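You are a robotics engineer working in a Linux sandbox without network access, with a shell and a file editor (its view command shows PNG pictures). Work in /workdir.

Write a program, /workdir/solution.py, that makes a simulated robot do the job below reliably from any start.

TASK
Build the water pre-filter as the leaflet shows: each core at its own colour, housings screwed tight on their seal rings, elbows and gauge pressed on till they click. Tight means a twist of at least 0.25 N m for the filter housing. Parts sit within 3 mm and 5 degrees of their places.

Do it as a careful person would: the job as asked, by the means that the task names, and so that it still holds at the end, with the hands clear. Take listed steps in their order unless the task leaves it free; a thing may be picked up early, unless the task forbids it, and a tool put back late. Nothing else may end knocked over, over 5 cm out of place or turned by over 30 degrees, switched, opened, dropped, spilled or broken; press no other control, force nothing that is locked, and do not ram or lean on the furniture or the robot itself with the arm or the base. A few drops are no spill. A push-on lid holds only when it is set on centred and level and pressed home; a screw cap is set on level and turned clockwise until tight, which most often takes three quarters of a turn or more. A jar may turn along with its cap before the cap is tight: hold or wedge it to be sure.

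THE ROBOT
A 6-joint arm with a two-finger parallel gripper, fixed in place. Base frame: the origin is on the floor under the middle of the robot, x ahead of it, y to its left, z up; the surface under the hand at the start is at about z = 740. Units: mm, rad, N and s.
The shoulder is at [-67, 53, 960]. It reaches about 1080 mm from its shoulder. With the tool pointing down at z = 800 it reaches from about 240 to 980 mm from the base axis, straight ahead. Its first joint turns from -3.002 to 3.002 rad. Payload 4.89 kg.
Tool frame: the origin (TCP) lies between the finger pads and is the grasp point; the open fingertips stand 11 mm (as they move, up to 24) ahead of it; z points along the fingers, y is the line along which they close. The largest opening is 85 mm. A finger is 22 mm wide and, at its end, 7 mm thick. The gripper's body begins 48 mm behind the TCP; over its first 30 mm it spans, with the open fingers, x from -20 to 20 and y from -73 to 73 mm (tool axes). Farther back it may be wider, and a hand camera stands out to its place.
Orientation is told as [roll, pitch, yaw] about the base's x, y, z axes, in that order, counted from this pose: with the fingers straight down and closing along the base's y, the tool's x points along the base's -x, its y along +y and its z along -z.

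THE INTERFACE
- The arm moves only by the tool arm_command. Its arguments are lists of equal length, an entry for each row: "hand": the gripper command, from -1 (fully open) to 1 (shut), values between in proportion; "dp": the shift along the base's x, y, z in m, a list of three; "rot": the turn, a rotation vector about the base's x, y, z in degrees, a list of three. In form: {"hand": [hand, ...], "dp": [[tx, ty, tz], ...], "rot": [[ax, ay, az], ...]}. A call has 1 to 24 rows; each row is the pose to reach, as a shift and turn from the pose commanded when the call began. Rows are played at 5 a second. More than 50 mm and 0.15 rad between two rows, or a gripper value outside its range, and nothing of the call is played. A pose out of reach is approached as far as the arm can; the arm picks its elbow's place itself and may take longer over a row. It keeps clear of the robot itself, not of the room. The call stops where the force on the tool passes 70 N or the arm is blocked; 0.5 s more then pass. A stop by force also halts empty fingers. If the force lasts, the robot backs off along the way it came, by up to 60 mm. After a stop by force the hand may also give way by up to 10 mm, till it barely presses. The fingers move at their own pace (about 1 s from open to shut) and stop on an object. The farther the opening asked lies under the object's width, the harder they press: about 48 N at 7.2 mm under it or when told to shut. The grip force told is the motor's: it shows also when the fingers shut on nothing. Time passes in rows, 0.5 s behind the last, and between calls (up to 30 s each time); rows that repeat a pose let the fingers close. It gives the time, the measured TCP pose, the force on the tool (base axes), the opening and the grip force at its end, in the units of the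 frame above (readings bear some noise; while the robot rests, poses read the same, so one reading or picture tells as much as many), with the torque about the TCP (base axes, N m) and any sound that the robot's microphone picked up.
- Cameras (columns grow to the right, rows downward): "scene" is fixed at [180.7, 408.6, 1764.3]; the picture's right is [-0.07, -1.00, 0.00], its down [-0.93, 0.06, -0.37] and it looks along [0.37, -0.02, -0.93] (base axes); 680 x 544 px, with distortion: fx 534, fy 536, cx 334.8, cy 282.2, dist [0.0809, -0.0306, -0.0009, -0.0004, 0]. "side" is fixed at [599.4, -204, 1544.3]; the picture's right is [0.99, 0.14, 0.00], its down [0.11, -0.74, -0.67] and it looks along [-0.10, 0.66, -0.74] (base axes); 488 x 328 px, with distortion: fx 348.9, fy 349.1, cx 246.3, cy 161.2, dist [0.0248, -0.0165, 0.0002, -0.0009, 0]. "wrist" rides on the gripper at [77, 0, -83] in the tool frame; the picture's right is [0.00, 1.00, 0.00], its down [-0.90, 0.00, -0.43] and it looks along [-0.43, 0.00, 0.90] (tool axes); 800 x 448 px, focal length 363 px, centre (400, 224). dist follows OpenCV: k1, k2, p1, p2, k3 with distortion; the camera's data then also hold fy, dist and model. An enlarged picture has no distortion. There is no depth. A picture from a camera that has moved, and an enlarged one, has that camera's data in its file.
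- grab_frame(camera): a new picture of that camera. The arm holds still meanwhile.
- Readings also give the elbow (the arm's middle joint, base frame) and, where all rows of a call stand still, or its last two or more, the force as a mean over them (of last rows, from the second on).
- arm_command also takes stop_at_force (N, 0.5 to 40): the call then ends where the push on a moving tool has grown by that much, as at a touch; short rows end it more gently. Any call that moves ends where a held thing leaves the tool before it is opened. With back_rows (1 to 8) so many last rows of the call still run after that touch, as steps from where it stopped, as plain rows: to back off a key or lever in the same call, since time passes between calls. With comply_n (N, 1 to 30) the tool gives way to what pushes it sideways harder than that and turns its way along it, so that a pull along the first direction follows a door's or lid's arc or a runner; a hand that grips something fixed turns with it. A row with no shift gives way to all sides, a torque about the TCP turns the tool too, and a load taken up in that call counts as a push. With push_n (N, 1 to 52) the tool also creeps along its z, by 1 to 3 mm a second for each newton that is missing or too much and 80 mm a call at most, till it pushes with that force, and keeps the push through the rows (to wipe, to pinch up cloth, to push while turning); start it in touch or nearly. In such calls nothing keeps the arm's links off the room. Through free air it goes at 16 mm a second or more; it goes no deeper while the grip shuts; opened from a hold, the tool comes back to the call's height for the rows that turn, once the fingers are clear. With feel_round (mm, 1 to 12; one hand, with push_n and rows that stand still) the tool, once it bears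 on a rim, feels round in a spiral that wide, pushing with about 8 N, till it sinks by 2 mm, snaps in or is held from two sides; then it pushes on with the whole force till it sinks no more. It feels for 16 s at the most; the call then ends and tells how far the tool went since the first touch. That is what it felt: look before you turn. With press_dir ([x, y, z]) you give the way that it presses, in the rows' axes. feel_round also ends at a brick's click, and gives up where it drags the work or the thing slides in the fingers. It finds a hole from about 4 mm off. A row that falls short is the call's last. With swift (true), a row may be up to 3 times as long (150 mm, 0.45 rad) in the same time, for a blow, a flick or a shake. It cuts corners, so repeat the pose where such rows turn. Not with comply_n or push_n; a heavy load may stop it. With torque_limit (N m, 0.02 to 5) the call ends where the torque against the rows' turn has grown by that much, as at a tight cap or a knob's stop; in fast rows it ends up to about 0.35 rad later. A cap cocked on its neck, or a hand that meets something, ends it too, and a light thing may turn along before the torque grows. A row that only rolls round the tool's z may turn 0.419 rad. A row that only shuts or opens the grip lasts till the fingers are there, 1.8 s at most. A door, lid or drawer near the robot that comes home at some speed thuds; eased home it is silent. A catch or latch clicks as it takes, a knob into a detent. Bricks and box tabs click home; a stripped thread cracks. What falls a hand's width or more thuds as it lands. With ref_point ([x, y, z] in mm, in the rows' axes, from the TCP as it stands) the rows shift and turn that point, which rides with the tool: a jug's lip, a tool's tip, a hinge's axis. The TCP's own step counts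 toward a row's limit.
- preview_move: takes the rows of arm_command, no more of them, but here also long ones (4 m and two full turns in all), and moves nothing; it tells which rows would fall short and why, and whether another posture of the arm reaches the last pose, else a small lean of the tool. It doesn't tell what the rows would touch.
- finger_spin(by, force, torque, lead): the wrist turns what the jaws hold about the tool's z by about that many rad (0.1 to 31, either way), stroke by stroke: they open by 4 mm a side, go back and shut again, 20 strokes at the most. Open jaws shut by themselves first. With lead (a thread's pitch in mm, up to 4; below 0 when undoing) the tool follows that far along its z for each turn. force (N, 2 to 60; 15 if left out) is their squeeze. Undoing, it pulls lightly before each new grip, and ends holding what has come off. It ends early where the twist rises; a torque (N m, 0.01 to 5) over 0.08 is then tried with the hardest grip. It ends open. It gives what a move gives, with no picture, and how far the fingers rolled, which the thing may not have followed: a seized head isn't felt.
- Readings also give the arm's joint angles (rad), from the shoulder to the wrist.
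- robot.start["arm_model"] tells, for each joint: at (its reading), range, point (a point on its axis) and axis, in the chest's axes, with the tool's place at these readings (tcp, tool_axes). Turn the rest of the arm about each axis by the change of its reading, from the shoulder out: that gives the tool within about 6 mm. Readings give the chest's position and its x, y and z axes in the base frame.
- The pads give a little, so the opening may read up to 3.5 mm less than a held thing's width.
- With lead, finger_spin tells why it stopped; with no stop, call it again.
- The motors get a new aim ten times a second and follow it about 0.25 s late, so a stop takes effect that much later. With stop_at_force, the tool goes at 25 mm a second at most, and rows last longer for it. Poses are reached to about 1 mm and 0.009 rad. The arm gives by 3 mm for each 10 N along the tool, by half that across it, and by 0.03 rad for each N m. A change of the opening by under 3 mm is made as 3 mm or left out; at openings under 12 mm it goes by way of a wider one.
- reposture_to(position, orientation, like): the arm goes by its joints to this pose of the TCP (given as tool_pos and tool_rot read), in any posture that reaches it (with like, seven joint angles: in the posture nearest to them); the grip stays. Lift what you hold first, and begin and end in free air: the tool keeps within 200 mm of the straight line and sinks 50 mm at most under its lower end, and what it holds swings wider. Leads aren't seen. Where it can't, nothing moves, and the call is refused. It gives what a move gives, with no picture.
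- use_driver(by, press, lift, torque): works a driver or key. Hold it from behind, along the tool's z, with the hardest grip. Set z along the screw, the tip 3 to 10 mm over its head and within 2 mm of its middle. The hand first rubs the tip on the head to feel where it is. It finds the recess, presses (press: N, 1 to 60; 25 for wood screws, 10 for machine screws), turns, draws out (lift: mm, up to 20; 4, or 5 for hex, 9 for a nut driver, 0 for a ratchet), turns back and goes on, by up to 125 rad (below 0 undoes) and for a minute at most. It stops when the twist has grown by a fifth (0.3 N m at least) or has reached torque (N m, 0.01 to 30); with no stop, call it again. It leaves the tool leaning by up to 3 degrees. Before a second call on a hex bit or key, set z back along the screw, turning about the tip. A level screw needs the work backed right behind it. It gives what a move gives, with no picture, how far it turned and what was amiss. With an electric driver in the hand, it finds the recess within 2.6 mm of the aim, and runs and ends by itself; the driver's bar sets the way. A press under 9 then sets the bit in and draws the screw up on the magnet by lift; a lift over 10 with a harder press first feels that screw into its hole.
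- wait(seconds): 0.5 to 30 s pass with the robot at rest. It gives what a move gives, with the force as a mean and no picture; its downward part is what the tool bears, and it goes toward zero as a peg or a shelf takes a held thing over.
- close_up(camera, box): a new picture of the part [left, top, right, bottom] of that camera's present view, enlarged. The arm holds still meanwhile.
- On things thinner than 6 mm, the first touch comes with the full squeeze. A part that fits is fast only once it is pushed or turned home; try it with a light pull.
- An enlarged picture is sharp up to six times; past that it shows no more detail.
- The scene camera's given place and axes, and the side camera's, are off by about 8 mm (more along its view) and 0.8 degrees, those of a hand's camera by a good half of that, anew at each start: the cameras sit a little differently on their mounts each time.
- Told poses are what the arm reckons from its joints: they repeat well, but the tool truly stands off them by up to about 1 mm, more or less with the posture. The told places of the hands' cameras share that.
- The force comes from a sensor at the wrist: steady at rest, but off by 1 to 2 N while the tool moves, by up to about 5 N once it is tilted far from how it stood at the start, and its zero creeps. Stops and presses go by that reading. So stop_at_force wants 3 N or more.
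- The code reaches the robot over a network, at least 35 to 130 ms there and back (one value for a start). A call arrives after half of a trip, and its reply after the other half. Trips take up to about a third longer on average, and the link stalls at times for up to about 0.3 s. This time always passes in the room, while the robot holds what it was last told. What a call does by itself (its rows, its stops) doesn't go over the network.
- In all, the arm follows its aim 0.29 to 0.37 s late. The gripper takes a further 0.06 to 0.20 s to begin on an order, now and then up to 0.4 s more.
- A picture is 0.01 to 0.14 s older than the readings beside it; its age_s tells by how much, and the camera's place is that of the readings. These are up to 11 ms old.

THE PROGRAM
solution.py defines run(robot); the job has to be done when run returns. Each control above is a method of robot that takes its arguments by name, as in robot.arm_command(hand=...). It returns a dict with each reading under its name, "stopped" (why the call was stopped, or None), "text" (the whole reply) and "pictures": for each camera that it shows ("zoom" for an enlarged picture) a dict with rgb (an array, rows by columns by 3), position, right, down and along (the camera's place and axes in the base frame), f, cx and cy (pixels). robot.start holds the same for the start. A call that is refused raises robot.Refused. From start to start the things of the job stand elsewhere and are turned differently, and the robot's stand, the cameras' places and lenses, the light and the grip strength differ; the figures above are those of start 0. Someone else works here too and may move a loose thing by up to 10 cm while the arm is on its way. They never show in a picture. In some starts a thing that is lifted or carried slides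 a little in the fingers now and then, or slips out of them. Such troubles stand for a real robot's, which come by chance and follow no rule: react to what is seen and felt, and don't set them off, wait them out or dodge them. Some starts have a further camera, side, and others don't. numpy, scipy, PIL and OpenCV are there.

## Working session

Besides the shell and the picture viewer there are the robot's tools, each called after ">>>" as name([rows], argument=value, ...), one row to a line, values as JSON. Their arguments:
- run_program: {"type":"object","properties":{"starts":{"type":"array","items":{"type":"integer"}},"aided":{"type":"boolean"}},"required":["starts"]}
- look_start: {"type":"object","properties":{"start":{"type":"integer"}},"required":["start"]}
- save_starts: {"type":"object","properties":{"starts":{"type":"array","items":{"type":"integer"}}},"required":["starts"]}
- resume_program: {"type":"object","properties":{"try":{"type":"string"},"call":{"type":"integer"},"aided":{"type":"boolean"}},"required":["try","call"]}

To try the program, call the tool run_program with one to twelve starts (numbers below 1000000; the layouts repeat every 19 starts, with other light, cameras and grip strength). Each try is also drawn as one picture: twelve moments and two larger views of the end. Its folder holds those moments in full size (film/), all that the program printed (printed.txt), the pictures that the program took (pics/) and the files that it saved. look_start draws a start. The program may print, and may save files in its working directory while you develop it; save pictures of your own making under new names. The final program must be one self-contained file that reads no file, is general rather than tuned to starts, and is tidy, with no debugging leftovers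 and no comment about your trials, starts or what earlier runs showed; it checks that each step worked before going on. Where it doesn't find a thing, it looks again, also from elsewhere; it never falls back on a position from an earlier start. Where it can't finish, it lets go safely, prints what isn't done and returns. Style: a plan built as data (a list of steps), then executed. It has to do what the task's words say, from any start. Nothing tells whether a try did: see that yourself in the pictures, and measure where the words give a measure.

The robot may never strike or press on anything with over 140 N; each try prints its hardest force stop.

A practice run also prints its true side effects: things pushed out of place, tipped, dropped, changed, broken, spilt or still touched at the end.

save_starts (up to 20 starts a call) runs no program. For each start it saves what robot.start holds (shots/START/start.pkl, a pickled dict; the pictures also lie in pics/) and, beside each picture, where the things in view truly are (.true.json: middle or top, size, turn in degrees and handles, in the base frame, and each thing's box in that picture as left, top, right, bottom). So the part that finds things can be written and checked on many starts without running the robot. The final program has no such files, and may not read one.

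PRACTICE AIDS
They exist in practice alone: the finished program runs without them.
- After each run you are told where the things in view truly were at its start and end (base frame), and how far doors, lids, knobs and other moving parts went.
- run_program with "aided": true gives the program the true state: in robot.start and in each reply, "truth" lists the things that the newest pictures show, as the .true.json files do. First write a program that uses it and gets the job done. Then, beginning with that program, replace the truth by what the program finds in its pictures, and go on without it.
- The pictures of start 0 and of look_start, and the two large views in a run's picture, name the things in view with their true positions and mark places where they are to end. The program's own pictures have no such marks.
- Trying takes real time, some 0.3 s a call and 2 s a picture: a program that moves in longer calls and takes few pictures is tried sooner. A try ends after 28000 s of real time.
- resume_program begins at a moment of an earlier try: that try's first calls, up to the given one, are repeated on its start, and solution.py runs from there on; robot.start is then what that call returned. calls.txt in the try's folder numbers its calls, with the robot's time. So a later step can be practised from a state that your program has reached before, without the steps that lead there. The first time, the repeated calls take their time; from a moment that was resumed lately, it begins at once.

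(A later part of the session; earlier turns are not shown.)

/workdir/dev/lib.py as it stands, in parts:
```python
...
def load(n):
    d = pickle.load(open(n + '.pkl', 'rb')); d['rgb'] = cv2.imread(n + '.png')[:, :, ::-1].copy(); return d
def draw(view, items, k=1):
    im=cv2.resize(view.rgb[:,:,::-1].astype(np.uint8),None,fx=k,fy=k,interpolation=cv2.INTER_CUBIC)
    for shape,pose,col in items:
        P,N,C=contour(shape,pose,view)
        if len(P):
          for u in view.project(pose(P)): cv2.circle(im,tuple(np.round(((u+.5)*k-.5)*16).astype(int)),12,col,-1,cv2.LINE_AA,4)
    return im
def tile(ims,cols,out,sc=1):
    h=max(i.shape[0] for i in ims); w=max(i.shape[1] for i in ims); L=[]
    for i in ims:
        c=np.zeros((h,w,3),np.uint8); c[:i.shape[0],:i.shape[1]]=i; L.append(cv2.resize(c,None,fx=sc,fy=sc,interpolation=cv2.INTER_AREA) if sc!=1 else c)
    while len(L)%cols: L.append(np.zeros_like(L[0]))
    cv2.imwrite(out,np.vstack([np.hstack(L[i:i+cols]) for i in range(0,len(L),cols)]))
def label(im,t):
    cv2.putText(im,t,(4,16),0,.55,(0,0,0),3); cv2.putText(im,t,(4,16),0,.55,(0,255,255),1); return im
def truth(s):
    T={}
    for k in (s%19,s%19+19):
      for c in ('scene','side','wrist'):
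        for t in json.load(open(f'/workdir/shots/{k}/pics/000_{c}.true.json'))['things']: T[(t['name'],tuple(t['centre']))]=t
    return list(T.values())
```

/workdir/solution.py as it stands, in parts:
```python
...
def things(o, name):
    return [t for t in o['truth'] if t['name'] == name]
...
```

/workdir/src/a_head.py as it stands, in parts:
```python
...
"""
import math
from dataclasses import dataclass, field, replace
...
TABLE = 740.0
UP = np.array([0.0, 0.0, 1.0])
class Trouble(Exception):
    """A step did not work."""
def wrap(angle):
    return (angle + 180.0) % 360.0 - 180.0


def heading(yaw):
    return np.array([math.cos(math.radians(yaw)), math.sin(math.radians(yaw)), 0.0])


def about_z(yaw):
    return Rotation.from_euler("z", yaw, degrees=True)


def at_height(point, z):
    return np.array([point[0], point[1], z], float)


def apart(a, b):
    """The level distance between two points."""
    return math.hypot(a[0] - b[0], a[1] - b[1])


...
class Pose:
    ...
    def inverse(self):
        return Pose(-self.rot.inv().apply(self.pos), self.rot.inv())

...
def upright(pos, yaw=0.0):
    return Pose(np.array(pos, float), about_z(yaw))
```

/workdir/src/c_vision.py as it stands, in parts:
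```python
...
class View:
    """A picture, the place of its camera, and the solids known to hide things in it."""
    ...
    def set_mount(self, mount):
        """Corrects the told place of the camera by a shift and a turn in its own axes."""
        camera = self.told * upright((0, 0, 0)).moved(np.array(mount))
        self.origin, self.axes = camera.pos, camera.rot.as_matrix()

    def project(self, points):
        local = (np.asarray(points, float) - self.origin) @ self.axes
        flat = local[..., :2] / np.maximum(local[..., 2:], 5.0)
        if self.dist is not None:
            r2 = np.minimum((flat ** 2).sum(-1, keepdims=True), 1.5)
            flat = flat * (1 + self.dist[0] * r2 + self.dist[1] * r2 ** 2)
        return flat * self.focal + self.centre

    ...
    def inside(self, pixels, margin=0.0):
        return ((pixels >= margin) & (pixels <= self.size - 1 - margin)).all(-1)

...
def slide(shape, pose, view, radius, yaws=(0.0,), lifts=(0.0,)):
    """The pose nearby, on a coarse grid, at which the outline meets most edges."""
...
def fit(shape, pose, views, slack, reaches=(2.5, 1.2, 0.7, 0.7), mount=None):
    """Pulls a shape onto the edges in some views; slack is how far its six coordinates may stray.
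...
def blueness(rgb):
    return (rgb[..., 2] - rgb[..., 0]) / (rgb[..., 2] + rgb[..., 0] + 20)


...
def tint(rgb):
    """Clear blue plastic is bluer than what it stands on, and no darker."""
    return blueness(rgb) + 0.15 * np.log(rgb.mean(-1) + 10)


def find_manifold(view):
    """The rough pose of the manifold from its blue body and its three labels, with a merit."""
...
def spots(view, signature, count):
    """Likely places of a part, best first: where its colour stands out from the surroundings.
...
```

```bash
cd /workdir && cat > dev/t4.py <<'E'
exec(open('/workdir/dev/lib.py').read())
def t1(rgb):
    b=blueness(rgb); return np.where(b>.35,-1,b)
def t2(rgb):
    b=blueness(rgb); return np.where(b>.35,-1,b)+.15*np.log(rgb.mean(-1)+10)
def t3(rgb):
    b=blueness(rgb); return np.where(b>.35,-1,b)+.3*np.log(rgb.mean(-1)+10)
on=[(18,15),(18,50),(18,90)]
S=[(t1,on,[([(38,15),(38,90)],.55),([(70,50)],.75)],0.02),(t2,on,[([(38,15),(38,90)],.55),([(70,50)],.75)],0.02),(t2,[(18,15),(18,50)],[([(38,15),(38,50)],.55),([(68,50)],.82)],0.02),(t3,[(18,15),(18,50)],[([(38,15),(38,50)],.55),([(68,50)],.82)],0.02)]
for s in range(0,38):
    st=pickle.load(open(f'shots/{s}/start.pkl','rb')); v=View(st['pictures'][sys.argv[1]]); T=truth(s)
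    out=f'{s:2d}'
    for sig in S:
        C=spots(v,sig,60); r=[]
        for t in T:
            if t['name']=='filter housing':
                i=[i for i,c in enumerate(C) if apart(c,t['centre'])<40]
                r.append(str(i[0]) if i else '-' if v.inside(v.project(np.array(t['centre']))) else 'x')
        out+=f' | {",".join(r):9s}/{len(C):2d}'
    print(out)
E
time python dev/t4.py scene
```

```text
 0 | 5,3,4    /11 | 5,3,4    / 8 | 7,4,5    /10 | 6,5,8    / 9
 1 | 7,3,4    /12 | 10,4,6   /14 | -,4,5    /11 | -,7,9    /12
 2 | 13,7,6   /20 | 13,9,8   /25 | 16,13,10 /21 | -,18,16  /22
 3 | 6,2,7    / 8 | 5,3,4    /11 | 4,2,3    / 9 | 10,3,2   /11
 4 | 5,3,4    / 8 | 5,3,4    / 8 | 5,4,3    /10 | 7,6,5    / 9
 5 | 1,0,2    / 4 | 3,0,2    / 8 | 2,1,3    / 4 | 4,1,3    / 6
 6 | -,5,8    /12 | -,7,9    /12 | -,4,6    / 8 | -,5,6    / 9
 7 | 6,4,5    /10 | 9,6,7    /12 | 9,8,10   /11 | -,-,-    /11
 8 | 5,4,3    /13 | 8,3,4    /13 | 9,3,4    /18 | 9,4,10   /16
 9 | 5,2,3    /12 | 4,1,2    /12 | 8,5,6    /12 | 6,5,4    /11
10 | -,3,4    / 6 | -,4,5    / 9 | -,3,4    / 8 | -,6,7    / 9
11 | 7,4,8    / 9 | 12,8,11  /18 | 8,5,7    /11 | 10,4,7   /12
12 | 10,7,6   /14 | 9,5,8    /10 | 7,5,6    / 8 | 7,4,6    /11
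13 | 5,2,4    /13 | 10,3,8   /16 | 10,6,7   /15 | -,4,10   /14
14 | 7,3,4    /11 | 8,3,4    /14 | 8,3,4    /15 | 8,3,5    /15
15 | 4,2,5    / 8 | 6,2,3    /10 | 4,2,3    / 6 | -,4,5    / 8
16 | 4,1,2    / 7 | 3,1,2    / 6 | 2,0,1    / 5 | 2,0,1    / 6
17 | 12,11,10 /15 | 18,16,12 /20 | 12,10,7  /17 | 14,11,-  /17
18 | 6,4,5    /11 | 6,5,4    / 9 | 7,6,5    /10 | -,7,6    /10
19 | 4,2,3    / 9 | 6,2,3    /12 | 4,3,5    / 8 | 5,2,3    / 9
20 | 5,1,2    /11 | 6,3,2    /12 | 6,1,4    /12 | 9,1,4    /12
21 | 3,0,2    / 6 | 2,0,1    / 7 | 4,0,1    / 8 | 8,0,1    /10
22 | 6,5,7    / 8 | 6,5,7    / 9 | 5,4,6    / 8 | 7,4,6    / 9
23 | 3,0,2    / 6 | 6,0,2    / 8 | 2,0,1    / 4 | -,2,3    / 4
24 | 5,2,4    / 8 | 6,2,3    /15 | 3,4,2    / 7 | 6,1,2    /12
25 | 7,6,5    /10 | 8,7,6    /11 | 9,-,8    /14 | -,-,9    /14
26 | 11,9,2   /13 | 10,6,5   /11 | 6,5,4    / 9 | 9,2,12   /15
27 | 3,0,2    / 6 | 4,0,1    /10 | 3,0,1    / 9 | 3,0,1    / 9
28 | 5,6,7    / 9 | 6,7,-    / 9 | 7,8,-    / 9 | -,7,-    /10
29 | 4,1,2    / 6 | 4,1,3    / 9 | -,-,2    / 5 | -,-,3    / 7
30 | 5,3,4    / 7 | 4,2,3    / 5 | 4,2,3    / 5 | 6,2,3    / 7
31 | 5,8,1    /11 | 5,-,3    /12 | 10,8,4   /11 | -,14,6   /17
32 | 6,2,3    / 9 | 3,1,2    / 7 | -,-,3    / 7 | -,-,6    /12
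33 | 2,0,1    / 7 | 4,2,0    / 6 | 2,0,1    / 5 | 3,0,1    / 5
34 | 6,5,7    / 9 | 8,6,7    /10 | 6,5,4    / 7 | -,5,4    / 8
35 | 6,3,5    /10 | 6,3,5    /10 | 6,3,5    /10 | 5,4,10   /12
36 | 7,5,4    /14 | 9,5,7    /15 | -,12,9   /15 | -,-,-    /15
37 | 2,0,6    / 9 | 5,1,12   /13 | 1,0,3    / 4 | 2,0,-    / 5
real	1m16.215s
user	1m6.070s
sys	0m11.191s
```

```bash
cd /workdir && grep -h -i -E "stopped|out of reach|fell short|left the tool" runs/*/printed.txt | cut -c1-420 | sed -E 's/.*(stopped in row)/\1/' | sort | uniq | head -30; grep -n -i "ring\|manifold" runs/006_start16/printed.txt | head -5 | cut -c1-300
```

```text
chest axes: [[1.0, 0.0, 0.0], [0.0, 1.0, 0.0], [0.0, 0.0, 1.0]] [] dict_keys(['stopped', 'text', 'clock', 'tool_pos', 'tool_rot', 'ft_force', 'ft_torque', 'opening', 'grasp_force', 'joint angles', 'elbow', "joints allow a turn about the tool's z of", 'chest position', 'chest axes', 'truth', 'pictures'])
out of reach, approached as far as the arm can: row 1 (row 1: the arm would meet the robot's body; short by 30.0 mm and 0.0 rad)
out of reach, approached as far as the arm can: row 2 (row 2: the arm would meet the robot's body; short by 36.0 mm and 0.0 rad)
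stopped in row 14': "the force on the tool changed by as much as was asked; the commanded pose now lies on the row's line, as far al
stopped in row 14: the arm was blocked (forearm on something outside); the commanded pose is now the measured one
stopped in row 14: the force on the tool changed by as much as was asked; the commanded po'}
stopped in row 14: the force on the tool changed by as much as was asked; the commanded pose now lies on the row's line, as far along as the tool got", 'stops so far': '1, the hardest at 70 N'}
stopped in row 15': "the force on the tool changed by as much as was asked; the commanded pose now lies on the row's line, as far al
stopped in row 15': "the force on the tool changed by as much as was asked; the commanded pose now lies on the row's line, as far alo
stopped in row 18': "the force on the tool changed by as much as was asked; the commanded pose now lies on the row's line, as far 
stopped in row 18: the force on the tool changed by as much as was asked; the commanded pose now lies on the row's line, as far along as the tool got
stopped in row 18: the force on the tool changed by as much as was asked; the commanded pose now lies on the row's line, as far along as the tool got", 'stops so far': '1, the hardest at 70 N'}
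stopped in row 20: the force on the tool changed by as much as was asked; the commanded po'}
stopped in row 22': "the force on the tool changed by as much as was asked; the commanded pose now lies on the row's line, as far al
stopped in row 2: the held thing left the tool; the commanded pose is now the measured one
stopped in row 6: the torque grew by the amount asked; the commanded pose is now the measu'}
stopped in row 8: the force on the tool passed its limit at 70 N (the readings are from after the stop); the commanded pose is now the measured one', 'stops so far': '1, the hardest at 70 N'}
1:at ring        t=9.9 p=[191.0, 690.1, 771.7] r=[ -0.29  -0.11 -44.92] F=[-0.1, -0.2, 0.5] T=[0.04, -0.02, 0.03] op=66.2 g=0.2 {}
7:[{'name': 'seal ring', 'centre': [137.0, 742.0, 754.0], 'size': [56.0, 56.0, 5.0], 'yaw': -45.0, 'tilt': 0, 'foot_top_z': [752.0, 757.0]}, {'name': 'seal ring', 'centre': [191.0, 690.0, 754.0], 'size': [56.0, 56.0, 5.0], 'yaw': -45.0, 'tilt': 0, 'foot_top_z': [752.0, 757.0]}, {'name': 'seal ring',
8:at ring        t=28.0 p=[261.5, 655.0, 776.5] r=[ -0.29   0.   -45.09] F=[0.3, -0.4, 0.5] T=[0.07, 0.06, 0.01] op=18.0 g=0.0 {}
14:[{'name': 'seal ring', 'centre': [137.0, 742.0, 754.0], 'size': [56.0, 56.0, 5.0], 'yaw': -45.0, 'tilt': 0, 'foot_top_z': [752.0, 757.0]}, {'name': 'seal ring', 'centre': [191.0, 690.0, 754.0], 'size': [56.0, 56.0, 5.0], 'yaw': -45.0, 'tilt': 0, 'foot_top_z': [752.0, 757.0]}, {'name': 'seal ring'
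```

```bash
cd /workdir && python - <<'E'
s=open('src/c_vision.py').read()
s=s.replace('''    """Clear blue plastic is bluer than what it stands on, and no darker."""
    return blueness(rgb) + 0.15 * np.log(rgb.mean(-1) + 10)
''','''    """The blue of clear plastic; the deep blue of the manifold does not count."""
    blue = blueness(rgb)
    return np.where(blue > 0.35, -1, blue)
''')
open('src/c_vision.py','w').write(s)
E
cat > src/d_arm.py <<'E'

# ---------------------------------------------------------------------------- arm

# A hand pose is unturned when the fingers point down and close along y; the camera then sits at -x.
CAMERA = np.array([-77.0, 0.0, 83.0])
FULL_OPENING = 85.0
WRIST_RANGE = 171.0
CREEP = 0.4


def hand_pose(pos, yaw, pitch=0.0):
    return Pose(np.array(pos, float), Rotation.from_euler("yz", [pitch, yaw], degrees=True))


def tip_length(opening):
    """How far the fingertips stand ahead of the grasp point."""
    return float(np.interp(opening, [7, 28, 40, 56, 70, 85], [24.1, 23.4, 22.2, 19.7, 16.3, 11.0]))


def finger_solids(opening):
    """Convex solids around the pads and their links, in the hand's frame."""
    half, tip = opening / 2, -tip_length(opening)
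    parts = [box((-11, 11), (half, half + 7.5), (tip, tip + 38)),
             box((-8, 8), (half + 7, half + 13.5), (tip + 6, tip + 45)),
             np.vstack([box((-14, 14), (half + 2, half + 18), [tip + 38]), box((-20, 20), (8, half + 36), [50])])]
    return [points * [1, side, 1] for points in parts for side in (-1, 1)]


class Arm:
    """Moves the hand and keeps the latest readings."""

    def __init__(self, robot):
        self.robot = robot
        model = robot.start["arm_model"]
        self.pivot = np.array(model["point"][0])
        self.offset = np.dot(np.array(model["tcp"]) - self.pivot, model["axis"][1])
        self.read(robot.start)
        self.aim = self.pose
        self.width = min(self.opening, FULL_OPENING)

    def read(self, reply):
        self.reply = reply
        self.pose = Pose(np.array(reply["tool_pos"], float), Rotation.from_euler("xyz", reply["tool_rot"]))
        self.force = np.array(reply.get("mean force") or reply["ft_force"], float)
        self.twist = reply["ft_torque"][2]
        self.opening = reply["opening"]
        self.squeeze = reply["grasp_force"]
        return reply

    def bearing(self, pos):
        """The hand's yaw at a place when the wrist is in the middle of its range."""
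        x, y, _ = pos - self.pivot
        return math.degrees(math.atan2(y, x) - math.asin(self.offset / max(math.hypot(x, y), 200)))

    def wrist(self, pose):
        return wrap(pose.yaw - self.bearing(pose.pos))

    def play(self, poses, **options):
        """Plays poses as rows and keeps track of the commanded pose. True if the call was stopped."""
        start = self.aim
        reply = self.read(self.robot.arm_command(
            hand=[1 - 2 * self.width / FULL_OPENING] * len(poses),
            dp=[((pose.pos - start.pos) / 1000).tolist() for pose in poses],
            rot=[(pose.rot * start.rot.inv()).as_rotvec(degrees=True).tolist() for pose in poses], **options))
        self.aim = poses[-1]
        if reply["stopped"] and "row's line" in reply["text"]:
            way = poses[-1].pos - poses[0].pos if len(poses) > 1 else poses[0].pos - start.pos
            short = np.dot(self.aim.pos - self.pose.pos, way) / max(np.dot(way, way), 1e-6)
            self.aim = Pose(self.aim.pos - short * way, self.aim.rot)
        elif reply["stopped"] or "out of reach" in reply["text"]:
            self.aim = self.pose
        return bool(reply["stopped"])

    def path(self, goal, step, turn=7.0):
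        """Poses on an eased straight line to the goal, along which the wrist stays in its range."""
        start = self.aim
        wrists = np.array([self.wrist(start), self.wrist(goal)])
        leans = np.array([(about_z(-pose.yaw) * pose.rot).as_rotvec(degrees=True) for pose in (start, goal)])
        swing = abs(wrists[1] - wrists[0] + wrap(self.bearing(goal.pos) - self.bearing(start.pos)))
        swing += np.linalg.norm(leans[1] - leans[0])
        count = math.ceil(max(np.linalg.norm(goal.pos - start.pos) / step, swing / turn, 1))
        paces = np.array([1 / 3, 2 / 3] + [1] * (count - 1) + [2 / 3, 1 / 3] if count > 1 and step > 10 else [1] * count)
        poses = []
        for share in np.cumsum(paces) / paces.sum():
            pos = start.pos + share * (goal.pos - start.pos)
            yaw = self.bearing(pos) + wrists[0] + share * (wrists[1] - wrists[0])
            lean = Rotation.from_rotvec(leans[0] + share * (leans[1] - leans[0]), degrees=True)
            poses.append(Pose(pos, about_z(yaw) * lean))
        return poses

    def glide(self, goal, step, **options):
        """Goes straight towards a pose. True if it was stopped on the way."""
        poses = self.path(goal, step)
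        return any(self.play(poses[i:i + 24], **options) for i in range(0, len(poses), 24))

    def move(self, goal, step=36.0):
        """Goes to a pose through free air."""
        for _ in range(2):
            if not self.glide(goal, step) or "left the tool" not in self.reply["text"]:
                break
        if np.linalg.norm(self.pose.pos - goal.pos) > 6 or (self.pose.rot * goal.rot.inv()).magnitude() > 0.06:
            raise Trouble(f"the arm did not reach {goal.pos.round()}: {self.reply['stopped'] or 'out of reach'}")

    def rise(self, z, step=36.0):
        if self.aim.pos[2] < z - 0.5:
            self.move(Pose(at_height(self.aim.pos, z), self.aim.rot), step)

    def travel(self, goal, z):
        """Goes to a pose by way of a safe height."""
        self.rise(z)
        self.move(Pose(at_height(goal.pos, max(z, goal.pos[2])), goal.rot))
        if goal.pos[2] < z - 0.5:
            self.move(goal)

    def lower(self, z, step=5.0, force=5.0):
        """Goes down to a height unless something is felt. True if something was."""
        depth = self.pose.pos[2] - z
        return depth > 0.1 and self.glide(Pose(self.aim.pos - UP * depth, self.aim.rot), step, stop_at_force=force)

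    def align(self, goal, tolerance=0.3):
        """Brings the measured pose over a goal, keeping its height."""
        for _ in range(5):
            miss = at_height(goal.pos - self.pose.pos, 0)
            turn = goal.rot * self.pose.rot.inv()
            if np.linalg.norm(miss) < tolerance and turn.magnitude() < 0.01:
                break
            if turn.magnitude() < 0.006:
                turn = Rotation.identity()
            self.glide(Pose(self.aim.pos + miss, turn * self.aim.rot), 8.0)

    def grip(self, width):
        self.width = float(np.clip(width, 0, FULL_OPENING))
        self.play([self.aim])

    def fingers(self):
        return [self.pose(points) for points in finger_solids(self.opening)]

E
cat > src/e_cell.py <<'E'

# ---------------------------------------------------------------------------- looking

LEVEL = (12, 12, 0.5, 0.1, 0.1, 5)


class Eyes:
    """Takes pictures and keeps track of the manifold."""

    def __init__(self, robot, arm):
        self.robot, self.arm = robot, arm
        self.mount = np.zeros(6)
        self.manifold = None
        self.mounted = [points + [x, 0, 0] for x in BOSSES.values() for points in BOSS]

    def look(self, at=None):
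        """A picture from the wrist, enlarged around some points if they are given."""
        if at is None:
            picture = self.arm.read(self.robot.grab_frame(camera="wrist"))["pictures"]["wrist"]
        else:
            local = (self.arm.pose * self.wrist_camera).inverse()(at)
            lens = self.robot.start["pictures"]["wrist"]
            size = np.array(lens["rgb"].shape[1::-1])
            pixels = local[:, :2] / np.maximum(local[:, 2:], 5) * lens["f"] + [lens["cx"], lens["cy"]]
            half = size / 2 * np.clip((1.1 * np.ptp(pixels, axis=0) / size).max(), 0.2, 1)
            middle = np.clip((pixels.min(0) + pixels.max(0)) / 2, half, size - half)
            frame = [int(round(edge)) for edge in (*(middle - half), *(middle + half))]
            picture = self.arm.read(self.robot.close_up(camera="wrist", box=frame))["pictures"]["zoom"]
        view = View(picture, self.mount, self.arm.fingers())
        self.wrist_camera = self.arm.pose.inverse() * Pose(view.origin, Rotation.from_matrix(view.axes))
        return view

    def look_scene(self):
        return View(self.robot.grab_frame(camera="scene")["pictures"]["scene"])

    def behind_mounted(self, view, manifold, held=()):
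        """The same view, with what stands on the manifold counted as hiding things."""
        view = copy.copy(view)
        view.hiders = view.hiders + [manifold(points) for points in self.mounted] + list(held)
        return view

    def match_manifold(self, view, guess, radius, held=()):
        view = self.behind_mounted(view, guess, held)
        if radius:
            guess = slide(MANIFOLD, guess, view, radius, (0, -2, 2, -4, 4))
        return fit(MANIFOLD, guess, [view], LEVEL)

    def calibrate(self):
        """Finds how the wrist camera truly sits, from views of the manifold with the wrist turned."""
        for _ in range(3):
            views, places = [], []
            for wrist, z in ((-135, 210), (-45, 135), (45, 210), (135, 135)):
                middle = self.manifold((0, -35, DECK))
                yaw = self.arm.bearing(middle) + wrist
                ahead = -CAMERA[0] - 0.3 * (z + CAMERA[2] - DECK)
                self.arm.travel(hand_pose(at_height(middle + ahead * heading(yaw), TABLE + z), yaw), TABLE + z)
                view = self.look()
                merit, rough = find_manifold(view)
                place, support = self.match_manifold(view, rough, 10) if merit > 0.4 else (None, 0)
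                if support > 0.4:
                    self.manifold = place
                    views.append(self.behind_mounted(view, place))
                    places.append(place.pos)
            if len(views) < 4:
                continue
            turns = np.vstack([np.hstack([np.eye(3), -view.axes])[:2] for view in views])
            guess = np.linalg.lstsq(turns, (np.array(places) - places[0])[:, :2].ravel(), rcond=0.01)[0]
            mount = self.mount + np.append(guess[3:], np.zeros(3))
            for view in views:
                view.set_mount(mount)
            start = upright(at_height(places[0] + guess[:3], TABLE), self.manifold.yaw)
            place, support = fit(MANIFOLD, start, views, (12, 12, 0.01, 0.01, 0.01, 5), (4, 2, 1, 1), mount)
            print('calib', mount, place.pos, place.yaw, support)
            if support > 0.8:
                self.mount, self.manifold = mount, place
                return
        raise Trouble("the wrist camera could not be calibrated on the manifold")

E
sed -i 's/^import math$/import copy\nimport math/' src/a_head.py
cat > dev/build.sh <<'E'
#!/bin/bash
# build.sh [extra files...]
cd /workdir; cat src/[a-y]_*.py "$@" > solution.py; python -m py_compile solution.py
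E
chmod +x dev/build.sh
cat > dev/x_data.py <<'E'
import pickle
np.set_printoptions(precision=2, suppress=True, linewidth=170)
def keep(name, view, extra=None):
    cv2.imwrite(name + '.png', view.rgb[:, :, ::-1].astype(np.uint8))
    d = {k: v for k, v in view.__dict__.items() if k not in ('rgb', 'smooth', 'told')}
    d['told'] = (view.told.pos, view.told.rot.as_quat()); d['extra'] = extra
    pickle.dump(d, open(name + '.vw', 'wb'))
def run(robot):
    arm = Arm(robot); eyes = Eyes(robot, arm)
    T = robot.start['truth']
    merit, eyes.manifold = max((find_manifold(View(p)) for p in robot.start['pictures'].values()), key=lambda r: r[0])
    eyes.calibrate()
    print([t for t in T if 'manif' in t['name']])
    M = eyes.manifold
    az = math.degrees(math.atan2(M.pos[1], M.pos[0])); r = math.hypot(*M.pos[:2])
    for k, da in enumerate((22, -22)):
        arm.travel(hand_pose(at_height(heading(az + da) * (r - 20), 1080), az + da), 1000)
        keep(f'survey{k}', eyes.look(), arm.reply['truth'])
        T = T + arm.reply['truth']
    for kind, shape in (('ring', RING), ('orange', CORE), ('black', CORE), ('filter housing', HOUSING), ('elbow', ELBOW), ('gauge', GAUGE)):
        t = min([t for t in T if kind in t['name'] and 'tray' not in t['name']], key=lambda t: math.hypot(*t['centre'][:2]))
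        P = upright(at_height(t['centre'], t['foot_top_z'][0]), t['yaw'])
        if kind == 'elbow': P.pos -= 4.5 * heading(t['yaw'] + 90)
        for k, (dy, z, ahead) in enumerate(((0, 915, 0), (0, 870, -40), (90, 875, 0), (180, 875, -30), (180, 890, 40)) if kind != 'black' else ((90, 915, 0), (90, 870, 0))):
            yaw = t['yaw'] + dy
            arm.travel(hand_pose(at_height(P.pos + ahead * heading(yaw), z), yaw), 890)
            print(kind, 'miss', arm.pose.pos - arm.aim.pos, np.degrees((arm.pose.rot * arm.aim.rot.inv()).as_rotvec()))
            c = P(shape.points).mean(0)
            keep(f'{kind[-7:]}{k}', eyes.look(c + (P(shape.points) - c) * 1.3), (P.pos, P.yaw, arm.pose.pos, arm.pose.rot.as_quat()))
            if k == 2:
                g = Pose(arm.pose.pos + [0.9, -0.6, 0], arm.aim.rot); c0 = arm.reply['clock']
                arm.align(g); print('align', arm.pose.pos - g.pos, arm.aim.pos - g.pos, arm.reply['clock'] - c0)
                for _ in range(3):
                    arm.lower(arm.pose.pos[2] - 3, CREEP); print('  lower', arm.pose.pos - g.pos, arm.aim.pos - g.pos)
    arm.rise(1000)
E
dev/build.sh dev/x_data.py
```

```text
(no output)
```

>>> run_program(starts=[5,7,13,17], aided=true)

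```text
start 5: the program crashed; ended at 8 s after 2 calls; force stops 0; side effects: none; picture: runs/012_start5/film.png
truly, at the start (base frame, mm): filter manifold middle [504.0, 611.0, 774.0], turned 51.0 degrees; seal ring middle [159.0, 857.0, 754.0], turned -37.0 degrees; white filter core middle [231.0, 953.0, 786.0], turned -37.0 degrees; seal ring middle [219.0, 812.0, 754.0], turned -37.0 degrees; orange filter core middle [291.0, 908.0, 786.0], turned -37.0 degrees; seal ring middle [280.0, 767.0, 754.0], turned -37.0 degrees; black filter core middle [351.0, 863.0, 786.0], turned -37.0 degrees; filter housing middle [679.0, 488.0, 794.0], turned -45.0 degrees; filter housing middle [785.0, 488.0, 794.0], turned -45.0 degrees; filter housing middle [785.0, 382.0, 794.0], turned -45.0 degrees; elbow fitting middle [682.0, 364.0, 761.0], turned -45.0 degrees; elbow fitting middle [725.0, 321.0, 761.0], turned -45.0 degrees; pressure gauge middle [631.0, 419.0, 762.0], turned -45.0 degrees
truly, at the end (base frame, mm): filter manifold middle [504.0, 611.0, 774.0], turned 51.0 degrees; seal ring middle [159.0, 857.0, 754.0], turned -37.0 degrees; white filter core middle [231.0, 953.0, 786.0], turned -37.0 degrees; seal ring middle [219.0, 812.0, 754.0], turned -37.0 degrees; orange filter core middle [291.0, 908.0, 786.0], turned -37.0 degrees; seal ring middle [280.0, 767.0, 754.0], turned -37.0 degrees; black filter core middle [351.0, 863.0, 786.0], turned -37.0 degrees; filter housing middle [679.0, 488.0, 794.0], turned -45.0 degrees; filter housing middle [785.0, 488.0, 794.0], turned -45.0 degrees; filter housing middle [785.0, 382.0, 794.0], turned -45.0 degrees; elbow fitting middle [682.0, 364.0, 761.0], turned -45.0 degrees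; elbow fitting middle [725.0, 321.0, 761.0], turned -45.0 degrees; pressure gauge middle [631.0, 419.0, 762.0], turned -45.0 degrees; filter housing tray middle [750.0, 453.0, 748.0], turned -45.0 degrees; pre-filter leaflet middle [714.0, 855.0, 873.0], turned -45.0 degrees; filter core tray middle [279.0, 892.0, 748.0], turned -37.0 degrees
Traceback (most recent call last):
  File "solution.py", line 625, in run
    eyes.calibrate()
    ~~~~~~~~~~~~~~^^
  File "solution.py", line 592, in calibrate
    view = self.look()
  File "solution.py", line 554, in look
    picture = self.arm.read(self.robot.grab_frame(camera="wrist"))["pictures"]["wrist"]
              ~~~~~~~~~~~~~^^^^^^^^^^^^^^^^^^^^^^^^^^^^^^^^^^^^^^^
  File "solution.py", line 441, in read
    self.pose = Pose(np.array(reply["tool_pos"], float), Rotation.from_euler("xyz", reply["tool_rot"]))
                              ~~~~~^^^^^^^^^^^^
KeyError: 'tool_pos'

start 7: the program crashed; ended at 9 s after 2 calls; force stops 0; side effects: none; picture: runs/012_start7/film.png
truly, at the start (base frame, mm): filter manifold middle [415.0, 500.0, 774.0], turned -116.0 degrees; seal ring middle [143.0, 748.0, 754.0], turned -48.0 degrees; white filter core middle [232.0, 828.0, 786.0], turned -48.0 degrees; seal ring middle [193.0, 692.0, 754.0], turned -48.0 degrees; orange filter core middle [282.0, 772.0, 786.0], turned -48.0 degrees; seal ring middle [243.0, 636.0, 754.0], turned -48.0 degrees; black filter core middle [332.0, 716.0, 786.0], turned -48.0 degrees; filter housing middle [623.0, 385.0, 794.0], turned -42.0 degrees; filter housing middle [729.0, 390.0, 794.0], turned -42.0 degrees; filter housing middle [734.0, 284.0, 794.0], turned -42.0 degrees; elbow fitting middle [632.0, 261.0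, 761.0], turned -42.0 degrees; elbow fitting middle [676.0, 221.0, 761.0], turned -42.0 degrees; pressure gauge middle [578.0, 314.0, 762.0], turned -42.0 degrees
truly, at the end (base frame, mm): filter manifold middle [415.0, 500.0, 774.0], turned -116.0 degrees; seal ring middle [143.0, 748.0, 754.0], turned -48.0 degrees; white filter core middle [232.0, 828.0, 786.0], turned -48.0 degrees; seal ring middle [193.0, 692.0, 754.0], turned -48.0 degrees; orange filter core middle [282.0, 772.0, 786.0], turned -48.0 degrees; seal ring middle [243.0, 636.0, 754.0], turned -48.0 degrees; black filter core middle [332.0, 716.0, 786.0], turned -48.0 degrees; filter housing middle [623.0, 385.0, 794.0], turned -42.0 degrees; filter housing middle [729.0, 390.0, 794.0], turned -42.0 degrees; filter housing middle [734.0, 284.0, 794.0], turned -42.0 degrees; elbow fitting middle [632.0, 261.0, 761.0], turned -42.0 degrees; elbow fitting middle [676.0, 221.0, 761.0], turned -42.0 degrees; pressure gauge middle [578.0, 314.0, 762.0], turned -42.0 degrees; filter core tray middle [267.0, 759.0, 748.0], turned -48.0 degrees; pre-filter leaflet middle [701.0, 742.0, 873.0], turned -45.0 degrees; filter housing tray middle [695.0, 353.0, 748.0], turned -42.0 degrees
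Traceback (most recent call last):
  File "solution.py", line 625, in run
    eyes.calibrate()
    ~~~~~~~~~~~~~~^^
  File "solution.py", line 592, in calibrate
    view = self.look()
  File "solution.py", line 554, in look
    picture = self.arm.read(self.robot.grab_frame(camera="wrist"))["pictures"]["wrist"]
              ~~~~~~~~~~~~~^^^^^^^^^^^^^^^^^^^^^^^^^^^^^^^^^^^^^^^
  File "solution.py", line 441, in read
    self.pose = Pose(np.array(reply["tool_pos"], float), Rotation.from_euler("xyz", reply["tool_rot"]))
                              ~~~~~^^^^^^^^^^^^
KeyError: 'tool_pos'

start 13: the program crashed; ended at 8 s after 2 calls; force stops 0; side effects: none; picture: runs/012_start13/film.png
truly, at the start (base frame, mm): filter manifold middle [505.0, 644.0, 774.0], turned -34.0 degrees; seal ring middle [119.0, 852.0, 754.0], turned -53.0 degrees; white filter core middle [215.0, 924.0, 786.0], turned -53.0 degrees; seal ring middle [165.0, 792.0, 754.0], turned -53.0 degrees; orange filter core middle [260.0, 865.0, 786.0], turned -53.0 degrees; seal ring middle [210.0, 732.0, 754.0], turned -53.0 degrees; black filter core middle [305.0, 805.0, 786.0], turned -53.0 degrees; filter housing middle [643.0, 453.0, 794.0], turned -45.0 degrees; filter housing middle [750.0, 453.0, 794.0], turned -45.0 degrees; filter housing middle [750.0, 346.0, 794.0], turned -45.0 degrees; elbow fitting middle [647.0, 329.0, 761.0], turned -45.0 degrees; elbow fitting middle [689.0, 286.0, 761.0], turned -45.0 degrees; pressure gauge middle [595.0, 383.0, 762.0], turned -45.0 degrees; filter housing tray middle [714.0, 417.0, 748.0], turned -45.0 degrees
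truly, at the end (base frame, mm): filter manifold middle [505.0, 644.0, 774.0], turned -34.0 degrees; seal ring middle [119.0, 852.0, 754.0], turned -53.0 degrees; white filter core middle [215.0, 924.0, 786.0], turned -53.0 degrees; seal ring middle [165.0, 792.0, 754.0], turned -53.0 degrees; orange filter core middle [260.0, 865.0, 786.0], turned -53.0 degrees; seal ring middle [210.0, 732.0, 754.0], turned -53.0 degrees; black filter core middle [305.0, 805.0, 786.0], turned -53.0 degrees; filter housing middle [643.0, 453.0, 794.0], turned -45.0 degrees; filter housing middle [750.0, 453.0, 794.0], turned -45.0 degrees; filter housing middle [750.0, 346.0, 794.0], turned -45.0 degrees; elbow fitting middle [647.0, 329.0, 761.0], turned -45.0 degrees; elbow fitting middle [689.0, 286.0, 761.0], turned -45.0 degrees; pressure gauge middle [595.0, 383.0, 762.0], turned -45.0 degrees; pre-filter leaflet middle [679.0, 820.0, 873.0], turned -45.0 degrees; filter housing tray middle [714.0, 417.0, 748.0], turned -45.0 degrees; filter core tray middle [244.0, 853.0, 748.0], turned -53.0 degrees
Traceback (most recent call last):
  File "solution.py", line 625, in run
    eyes.calibrate()
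    ~~~~~~~~~~~~~~^^
  File "solution.py", line 592, in calibrate
    view = self.look()
  File "solution.py", line 554, in look
    picture = self.arm.read(self.robot.grab_frame(camera="wrist"))["pictures"]["wrist"]
              ~~~~~~~~~~~~~^^^^^^^^^^^^^^^^^^^^^^^^^^^^^^^^^^^^^^^
  File "solution.py", line 441, in read
    self.pose = Pose(np.array(reply["tool_pos"], float), Rotation.from_euler("xyz", reply["tool_rot"]))
                              ~~~~~^^^^^^^^^^^^
KeyError: 'tool_pos'

start 17: the program crashed; ended at 8 s after 2 calls; force stops 0; side effects: none; picture: runs/012_start17/film.png
truly, at the start (base frame, mm): filter manifold middle [355.0, 500.0, 774.0], turned -120.0 degrees; seal ring middle [100.0, 800.0, 754.0], turned -50.0 degrees; white filter core middle [192.0, 878.0, 786.0], turned -50.0 degrees; seal ring middle [149.0, 743.0, 754.0], turned -50.0 degrees; orange filter core middle [240.0, 821.0, 786.0], turned -50.0 degrees; seal ring middle [198.0, 686.0, 754.0], turned -50.0 degrees; black filter core middle [289.0, 764.0, 786.0], turned -50.0 degrees; filter housing middle [608.0, 417.0, 794.0], turned -45.0 degrees; filter housing middle [714.0, 417.0, 794.0], turned -45.0 degrees; filter housing middle [714.0, 311.0, 794.0], turned -45.0 degrees; elbow fitting middle [611.0, 293.0, 761.0], turned -45.0 degrees; elbow fitting middle [654.0, 251.0, 761.0], turned -45.0 degrees; pressure gauge middle [560.0, 348.0, 762.0], turned -45.0 degrees; filter housing tray middle [679.0, 382.0, 748.0], turned -45.0 degrees
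truly, at the end (base frame, mm): filter manifold middle [355.0, 500.0, 774.0], turned -120.0 degrees; seal ring middle [100.0, 800.0, 754.0], turned -50.0 degrees; white filter core middle [192.0, 878.0, 786.0], turned -50.0 degrees; seal ring middle [149.0, 743.0, 754.0], turned -50.0 degrees; orange filter core middle [240.0, 821.0, 786.0], turned -50.0 degrees; seal ring middle [198.0, 686.0, 754.0], turned -50.0 degrees; black filter core middle [289.0, 764.0, 786.0], turned -50.0 degrees; filter housing middle [608.0, 417.0, 794.0], turned -45.0 degrees; filter housing middle [714.0, 417.0, 794.0], turned -45.0 degrees; filter housing middle [714.0, 311.0, 794.0], turned -45.0 degrees; elbow fitting middle [611.0, 293.0, 761.0], turned -45.0 degrees; elbow fitting middle [654.0, 251.0, 761.0], turned -45.0 degrees; pressure gauge middle [560.0, 348.0, 762.0], turned -45.0 degrees; filter core tray middle [225.0, 808.0, 748.0], turned -50.0 degrees; pre-filter leaflet middle [659.0, 777.0, 873.0], turned -45.0 degrees; filter housing tray middle [679.0, 382.0, 748.0], turned -45.0 degrees
Traceback (most recent call last):
  File "solution.py", line 625, in run
    eyes.calibrate()
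    ~~~~~~~~~~~~~~^^
  File "solution.py", line 592, in calibrate
    view = self.look()
  File "solution.py", line 554, in look
    picture = self.arm.read(self.robot.grab_frame(camera="wrist"))["pictures"]["wrist"]
              ~~~~~~~~~~~~~^^^^^^^^^^^^^^^^^^^^^^^^^^^^^^^^^^^^^^^
  File "solution.py", line 441, in read
    self.pose = Pose(np.array(reply["tool_pos"], float), Rotation.from_euler("xyz", reply["tool_rot"]))
                              ~~~~~^^^^^^^^^^^^
KeyError: 'tool_pos'
```

```bash
cd /workdir && python - <<'E'
s=open('src/e_cell.py').read()
s=s.replace('''        self.mount = np.zeros(6)
''','''        self.lens = View(robot.start["pictures"]["wrist"])
        self.camera = arm.pose.inverse() * self.lens.told
        self.mount = np.zeros(6)
''',1)
i=s.index('        if at is None:');j=s.index('    def look_scene')
s=s[:i]+'''        if at is None:
            picture = self.robot.grab_frame(camera="wrist")["pictures"]["wrist"]
        else:
            self.lens.told = self.arm.pose * self.camera
            self.lens.set_mount(self.mount)
            pixels, size = self.lens.project(at), self.lens.size
            half = size / 2 * np.clip((np.ptp(pixels, axis=0) / size).max(), 0.2, 1)
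            middle = np.clip((pixels.min(0) + pixels.max(0)) / 2, half, size - half)
            frame = [int(round(edge)) for edge in (*(middle - half), *(middle + half))]
            picture = self.robot.close_up(camera="wrist", box=frame)["pictures"]["zoom"]
        view = View(picture, self.mount)
        self.arm.pose = view.told * self.camera.inverse()
        view.hiders = self.arm.fingers()
        return view

'''+s[j:]
open('src/e_cell.py','w').write(s)
s=open('dev/x_data.py').read()
s=s.replace("import pickle\n","""import pickle, builtins
_log = open('log.txt', 'w', buffering=1)
def print(*a): builtins.print(*a, file=_log)
""")
s=s.replace("arm.reply['truth']","robot.last").replace("def run(robot):\n","""class Spy:
    def __init__(s, r): s.r = r; s.start = r.start; s.Refused = r.Refused; s.last = None
    def __getattr__(s, n):
        def f(**k):
            o = getattr(s.r, n)(**k)
            if o.get('pictures'): s.last = o.get('truth'); s.keys = list(o)
            return o
        return f
def run(robot):
    robot = Spy(robot)
""").replace("    M = eyes.manifold\n","    M = eyes.manifold; print(robot.keys)\n")
open('dev/x_data.py','w').write(s)
E
dev/build.sh dev/x_data.py
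```

```text
(no output)
```

>>> run_program(starts=[5,7,17], aided=true)

```text
start 5: the program crashed; ended at 82 s after 31 calls; force stops 0; side effects: none; picture: runs/013_start5/film.png
truly, at the start (base frame, mm): filter manifold middle [504.0, 611.0, 774.0], turned 51.0 degrees; seal ring middle [159.0, 857.0, 754.0], turned -37.0 degrees; white filter core middle [231.0, 953.0, 786.0], turned -37.0 degrees; seal ring middle [219.0, 812.0, 754.0], turned -37.0 degrees; orange filter core middle [291.0, 908.0, 786.0], turned -37.0 degrees; seal ring middle [280.0, 767.0, 754.0], turned -37.0 degrees; black filter core middle [351.0, 863.0, 786.0], turned -37.0 degrees; filter housing middle [679.0, 488.0, 794.0], turned -45.0 degrees; filter housing middle [785.0, 488.0, 794.0], turned -45.0 degrees; filter housing middle [785.0, 382.0, 794.0], turned -45.0 degrees; elbow fitting middle [682.0, 364.0, 761.0], turned -45.0 degrees; elbow fitting middle [725.0, 321.0, 761.0], turned -45.0 degrees; pressure gauge middle [631.0, 419.0, 762.0], turned -45.0 degrees
truly, at the end (base frame, mm): filter manifold middle [504.0, 611.0, 774.0], turned 51.0 degrees; seal ring middle [159.0, 857.0, 754.0], turned -37.0 degrees; white filter core middle [231.0, 953.0, 786.0], turned -37.0 degrees; seal ring middle [219.0, 812.0, 754.0], turned -37.0 degrees; orange filter core middle [291.0, 908.0, 786.0], turned -37.0 degrees; seal ring middle [280.0, 767.0, 754.0], turned -37.0 degrees; black filter core middle [351.0, 863.0, 786.0], turned -37.0 degrees; filter housing middle [679.0, 488.0, 794.0], turned -45.0 degrees; filter housing middle [785.0, 488.0, 794.0], turned -45.0 degrees; filter housing middle [785.0, 382.0, 794.0], turned -45.0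 degrees; elbow fitting middle [682.0, 364.0, 761.0], turned -45.0 degrees; elbow fitting middle [725.0, 321.0, 761.0], turned -45.0 degrees; pressure gauge middle [631.0, 419.0, 762.0], turned -45.0 degrees; filter housing tray middle [750.0, 453.0, 748.0], turned -45.0 degrees; pre-filter leaflet middle [714.0, 855.0, 873.0], turned -45.0 degrees; filter core tray middle [279.0, 892.0, 748.0], turned -37.0 degrees
Traceback (most recent call last):
  File "solution.py", line 638, in run
    eyes.calibrate()
    ~~~~~~~~~~~~~~^^
  File "solution.py", line 614, in calibrate
    raise Trouble("the wrist camera could not be calibrated on the manifold")
<run_path>.Trouble: the wrist camera could not be calibrated on the manifold

start 7: the program crashed; ended at 82 s after 31 calls; force stops 0; side effects: none; picture: runs/013_start7/film.png
truly, at the start (base frame, mm): filter manifold middle [415.0, 500.0, 774.0], turned -116.0 degrees; seal ring middle [143.0, 748.0, 754.0], turned -48.0 degrees; white filter core middle [232.0, 828.0, 786.0], turned -48.0 degrees; seal ring middle [193.0, 692.0, 754.0], turned -48.0 degrees; orange filter core middle [282.0, 772.0, 786.0], turned -48.0 degrees; seal ring middle [243.0, 636.0, 754.0], turned -48.0 degrees; black filter core middle [332.0, 716.0, 786.0], turned -48.0 degrees; filter housing middle [623.0, 385.0, 794.0], turned -42.0 degrees; filter housing middle [729.0, 390.0, 794.0], turned -42.0 degrees; filter housing middle [734.0, 284.0, 794.0], turned -42.0 degrees; elbow fitting middle [632.0, 261.0, 761.0], turned -42.0 degrees; elbow fitting middle [676.0, 221.0, 761.0], turned -42.0 degrees; pressure gauge middle [578.0, 314.0, 762.0], turned -42.0 degrees
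truly, at the end (base frame, mm): filter manifold middle [415.0, 500.0, 774.0], turned -116.0 degrees; seal ring middle [143.0, 748.0, 754.0], turned -48.0 degrees; white filter core middle [232.0, 828.0, 786.0], turned -48.0 degrees; seal ring middle [193.0, 692.0, 754.0], turned -48.0 degrees; orange filter core middle [282.0, 772.0, 786.0], turned -48.0 degrees; seal ring middle [243.0, 636.0, 754.0], turned -48.0 degrees; black filter core middle [332.0, 716.0, 786.0], turned -48.0 degrees; filter housing middle [623.0, 385.0, 794.0], turned -42.0 degrees; filter housing middle [729.0, 390.0, 794.0], turned -42.0 degrees; filter housing middle [734.0, 284.0, 794.0], turned -42.0 degrees; elbow fitting middle [632.0, 261.0, 761.0], turned -42.0 degrees; elbow fitting middle [676.0, 221.0, 761.0], turned -42.0 degrees; pressure gauge middle [578.0, 314.0, 762.0], turned -42.0 degrees; filter core tray middle [267.0, 759.0, 748.0], turned -48.0 degrees; filter housing tray middle [695.0, 353.0, 748.0], turned -42.0 degrees; pre-filter leaflet middle [701.0, 742.0, 873.0], turned -45.0 degrees
Traceback (most recent call last):
  File "solution.py", line 638, in run
    eyes.calibrate()
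    ~~~~~~~~~~~~~~^^
  File "solution.py", line 614, in calibrate
    raise Trouble("the wrist camera could not be calibrated on the manifold")
<run_path>.Trouble: the wrist camera could not be calibrated on the manifold

start 17: the program ran to its end; ended at 214 s after 142 calls; force stops 0; side effects: none; picture: runs/013_start17/film.png
truly, at the start (base frame, mm): filter manifold middle [355.0, 500.0, 774.0], turned -120.0 degrees; seal ring middle [100.0, 800.0, 754.0], turned -50.0 degrees; white filter core middle [192.0, 878.0, 786.0], turned -50.0 degrees; seal ring middle [149.0, 743.0, 754.0], turned -50.0 degrees; orange filter core middle [240.0, 821.0, 786.0], turned -50.0 degrees; seal ring middle [198.0, 686.0, 754.0], turned -50.0 degrees; black filter core middle [289.0, 764.0, 786.0], turned -50.0 degrees; filter housing middle [608.0, 417.0, 794.0], turned -45.0 degrees; filter housing middle [714.0, 417.0, 794.0], turned -45.0 degrees; filter housing middle [714.0, 311.0, 794.0], turned -45.0 degrees; elbow fitting middle [611.0, 293.0, 761.0], turned -45.0 degrees; elbow fitting middle [654.0, 251.0, 761.0], turned -45.0 degrees; pressure gauge middle [560.0, 348.0, 762.0], turned -45.0 degrees; filter housing tray middle [679.0, 382.0, 748.0], turned -45.0 degrees
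truly, at the end (base frame, mm): filter manifold middle [355.0, 500.0, 774.0], turned -120.0 degrees; seal ring middle [100.0, 800.0, 754.0], turned -50.0 degrees; white filter core middle [192.0, 878.0, 786.0], turned -50.0 degrees; seal ring middle [149.0, 743.0, 754.0], turned -50.0 degrees; orange filter core middle [240.0, 821.0, 786.0], turned -50.0 degrees; seal ring middle [198.0, 686.0, 754.0], turned -50.0 degrees; black filter core middle [289.0, 764.0, 786.0], turned -50.0 degrees; filter housing middle [608.0, 417.0, 794.0], turned -45.0 degrees; filter housing middle [714.0, 417.0, 794.0], turned -45.0 degrees; filter housing middle [714.0, 311.0, 794.0], turned -45.0 degrees; elbow fitting middle [611.0, 293.0, 761.0], turned -45.0 degrees; elbow fitting middle [654.0, 251.0, 761.0], turned -45.0 degrees; pressure gauge middle [560.0, 348.0, 762.0], turned -45.0 degrees; filter housing tray middle [679.0, 382.0, 748.0], turned -45.0 degrees; pre-filter leaflet middle [659.0, 777.0, 873.0], turned -45.0 degrees
```

```bash
cd /workdir; cut -c1-200 runs/013_start5/log.txt | head -48; grep -h calib runs/013_*/log.txt
```

```text
calib [ 2.6  -4.91 -1.22 -0.21  0.55 -0.42] [365.72 495.68 740.  ] -120.06028097707377 0.9308755760368663
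```

```bash
cd /workdir && ls runs/013_start5/pics | head -20 | tr '\n' ' '; cat >> dev/lib.py <<'E'
def loadj(n):
    d = json.load(open(n + '.json')); d['rgb'] = cv2.imread(n + '.png')[:, :, ::-1].copy(); return d
def loadv(n):
    v=View.__new__(View); d=pickle.load(open(n+'.vw','rb')); v.__dict__.update(d)
    v.told=Pose(d['told'][0],Rotation.from_quat(d['told'][1]))
    v.rgb=cv2.imread(n+'.png')[:,:,::-1].astype(np.float32); v.smooth=cv2.GaussianBlur(v.rgb,(0,0),.8); return v
def outline(im,view,solids,col=(0,255,0)):
    for P in solids: cv2.polylines(im,[cv2.convexHull(np.clip(view.project(P),-5000,5000).round().astype(np.int32))],True,col,1)
    return im
E
cat > dev/t5.py <<'E'
exec(open('/workdir/dev/lib.py').read())
ims=[]
for s in (5,7):
  for f in sorted(glob.glob(f'runs/013_start{s}/pics/*wrist.png'))[1:5]:
    p=loadj(f[:-4]); v=View(p)
    hand=v.told*Pose(CAMERA,Rotation.from_matrix(np.array([[0,1,0],[.903,0,.4298],[.4298,0,-.903]]).T)).inverse()
    v.hiders=[hand(P) for P in finger_solids(85)]
    q,r=find_manifold(v); v.hiders+=[r(P+[x,0,0]) for x in BOSSES.values() for P in BOSS]
    p2=slide(MANIFOLD,r,v,10,(0,-2,2,-4,4)); p3,sup=fit(MANIFOLD,p2,[v],LEVEL)
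    ims.append(label(outline(draw(v,[(MANIFOLD,p3,(0,0,255))]),v,v.hiders),f'{q:.2f} {sup:.2f}'))
tile(ims,2,'v/a.png')
E
python dev/t5.py
```

```text
000_scene.json 000_scene.png 000_side.json 000_side.png 000_wrist.json 000_wrist.png 003_wrist.json 003_wrist.png 005_wrist.json 005_wrist.png 009_wrist.json 009_wrist.png 012_wrist.json 012_wrist.png 017_wrist.json 017_wrist.png 020_wrist.json 020_wrist.png 024_wrist.json 024_wrist.png 
```

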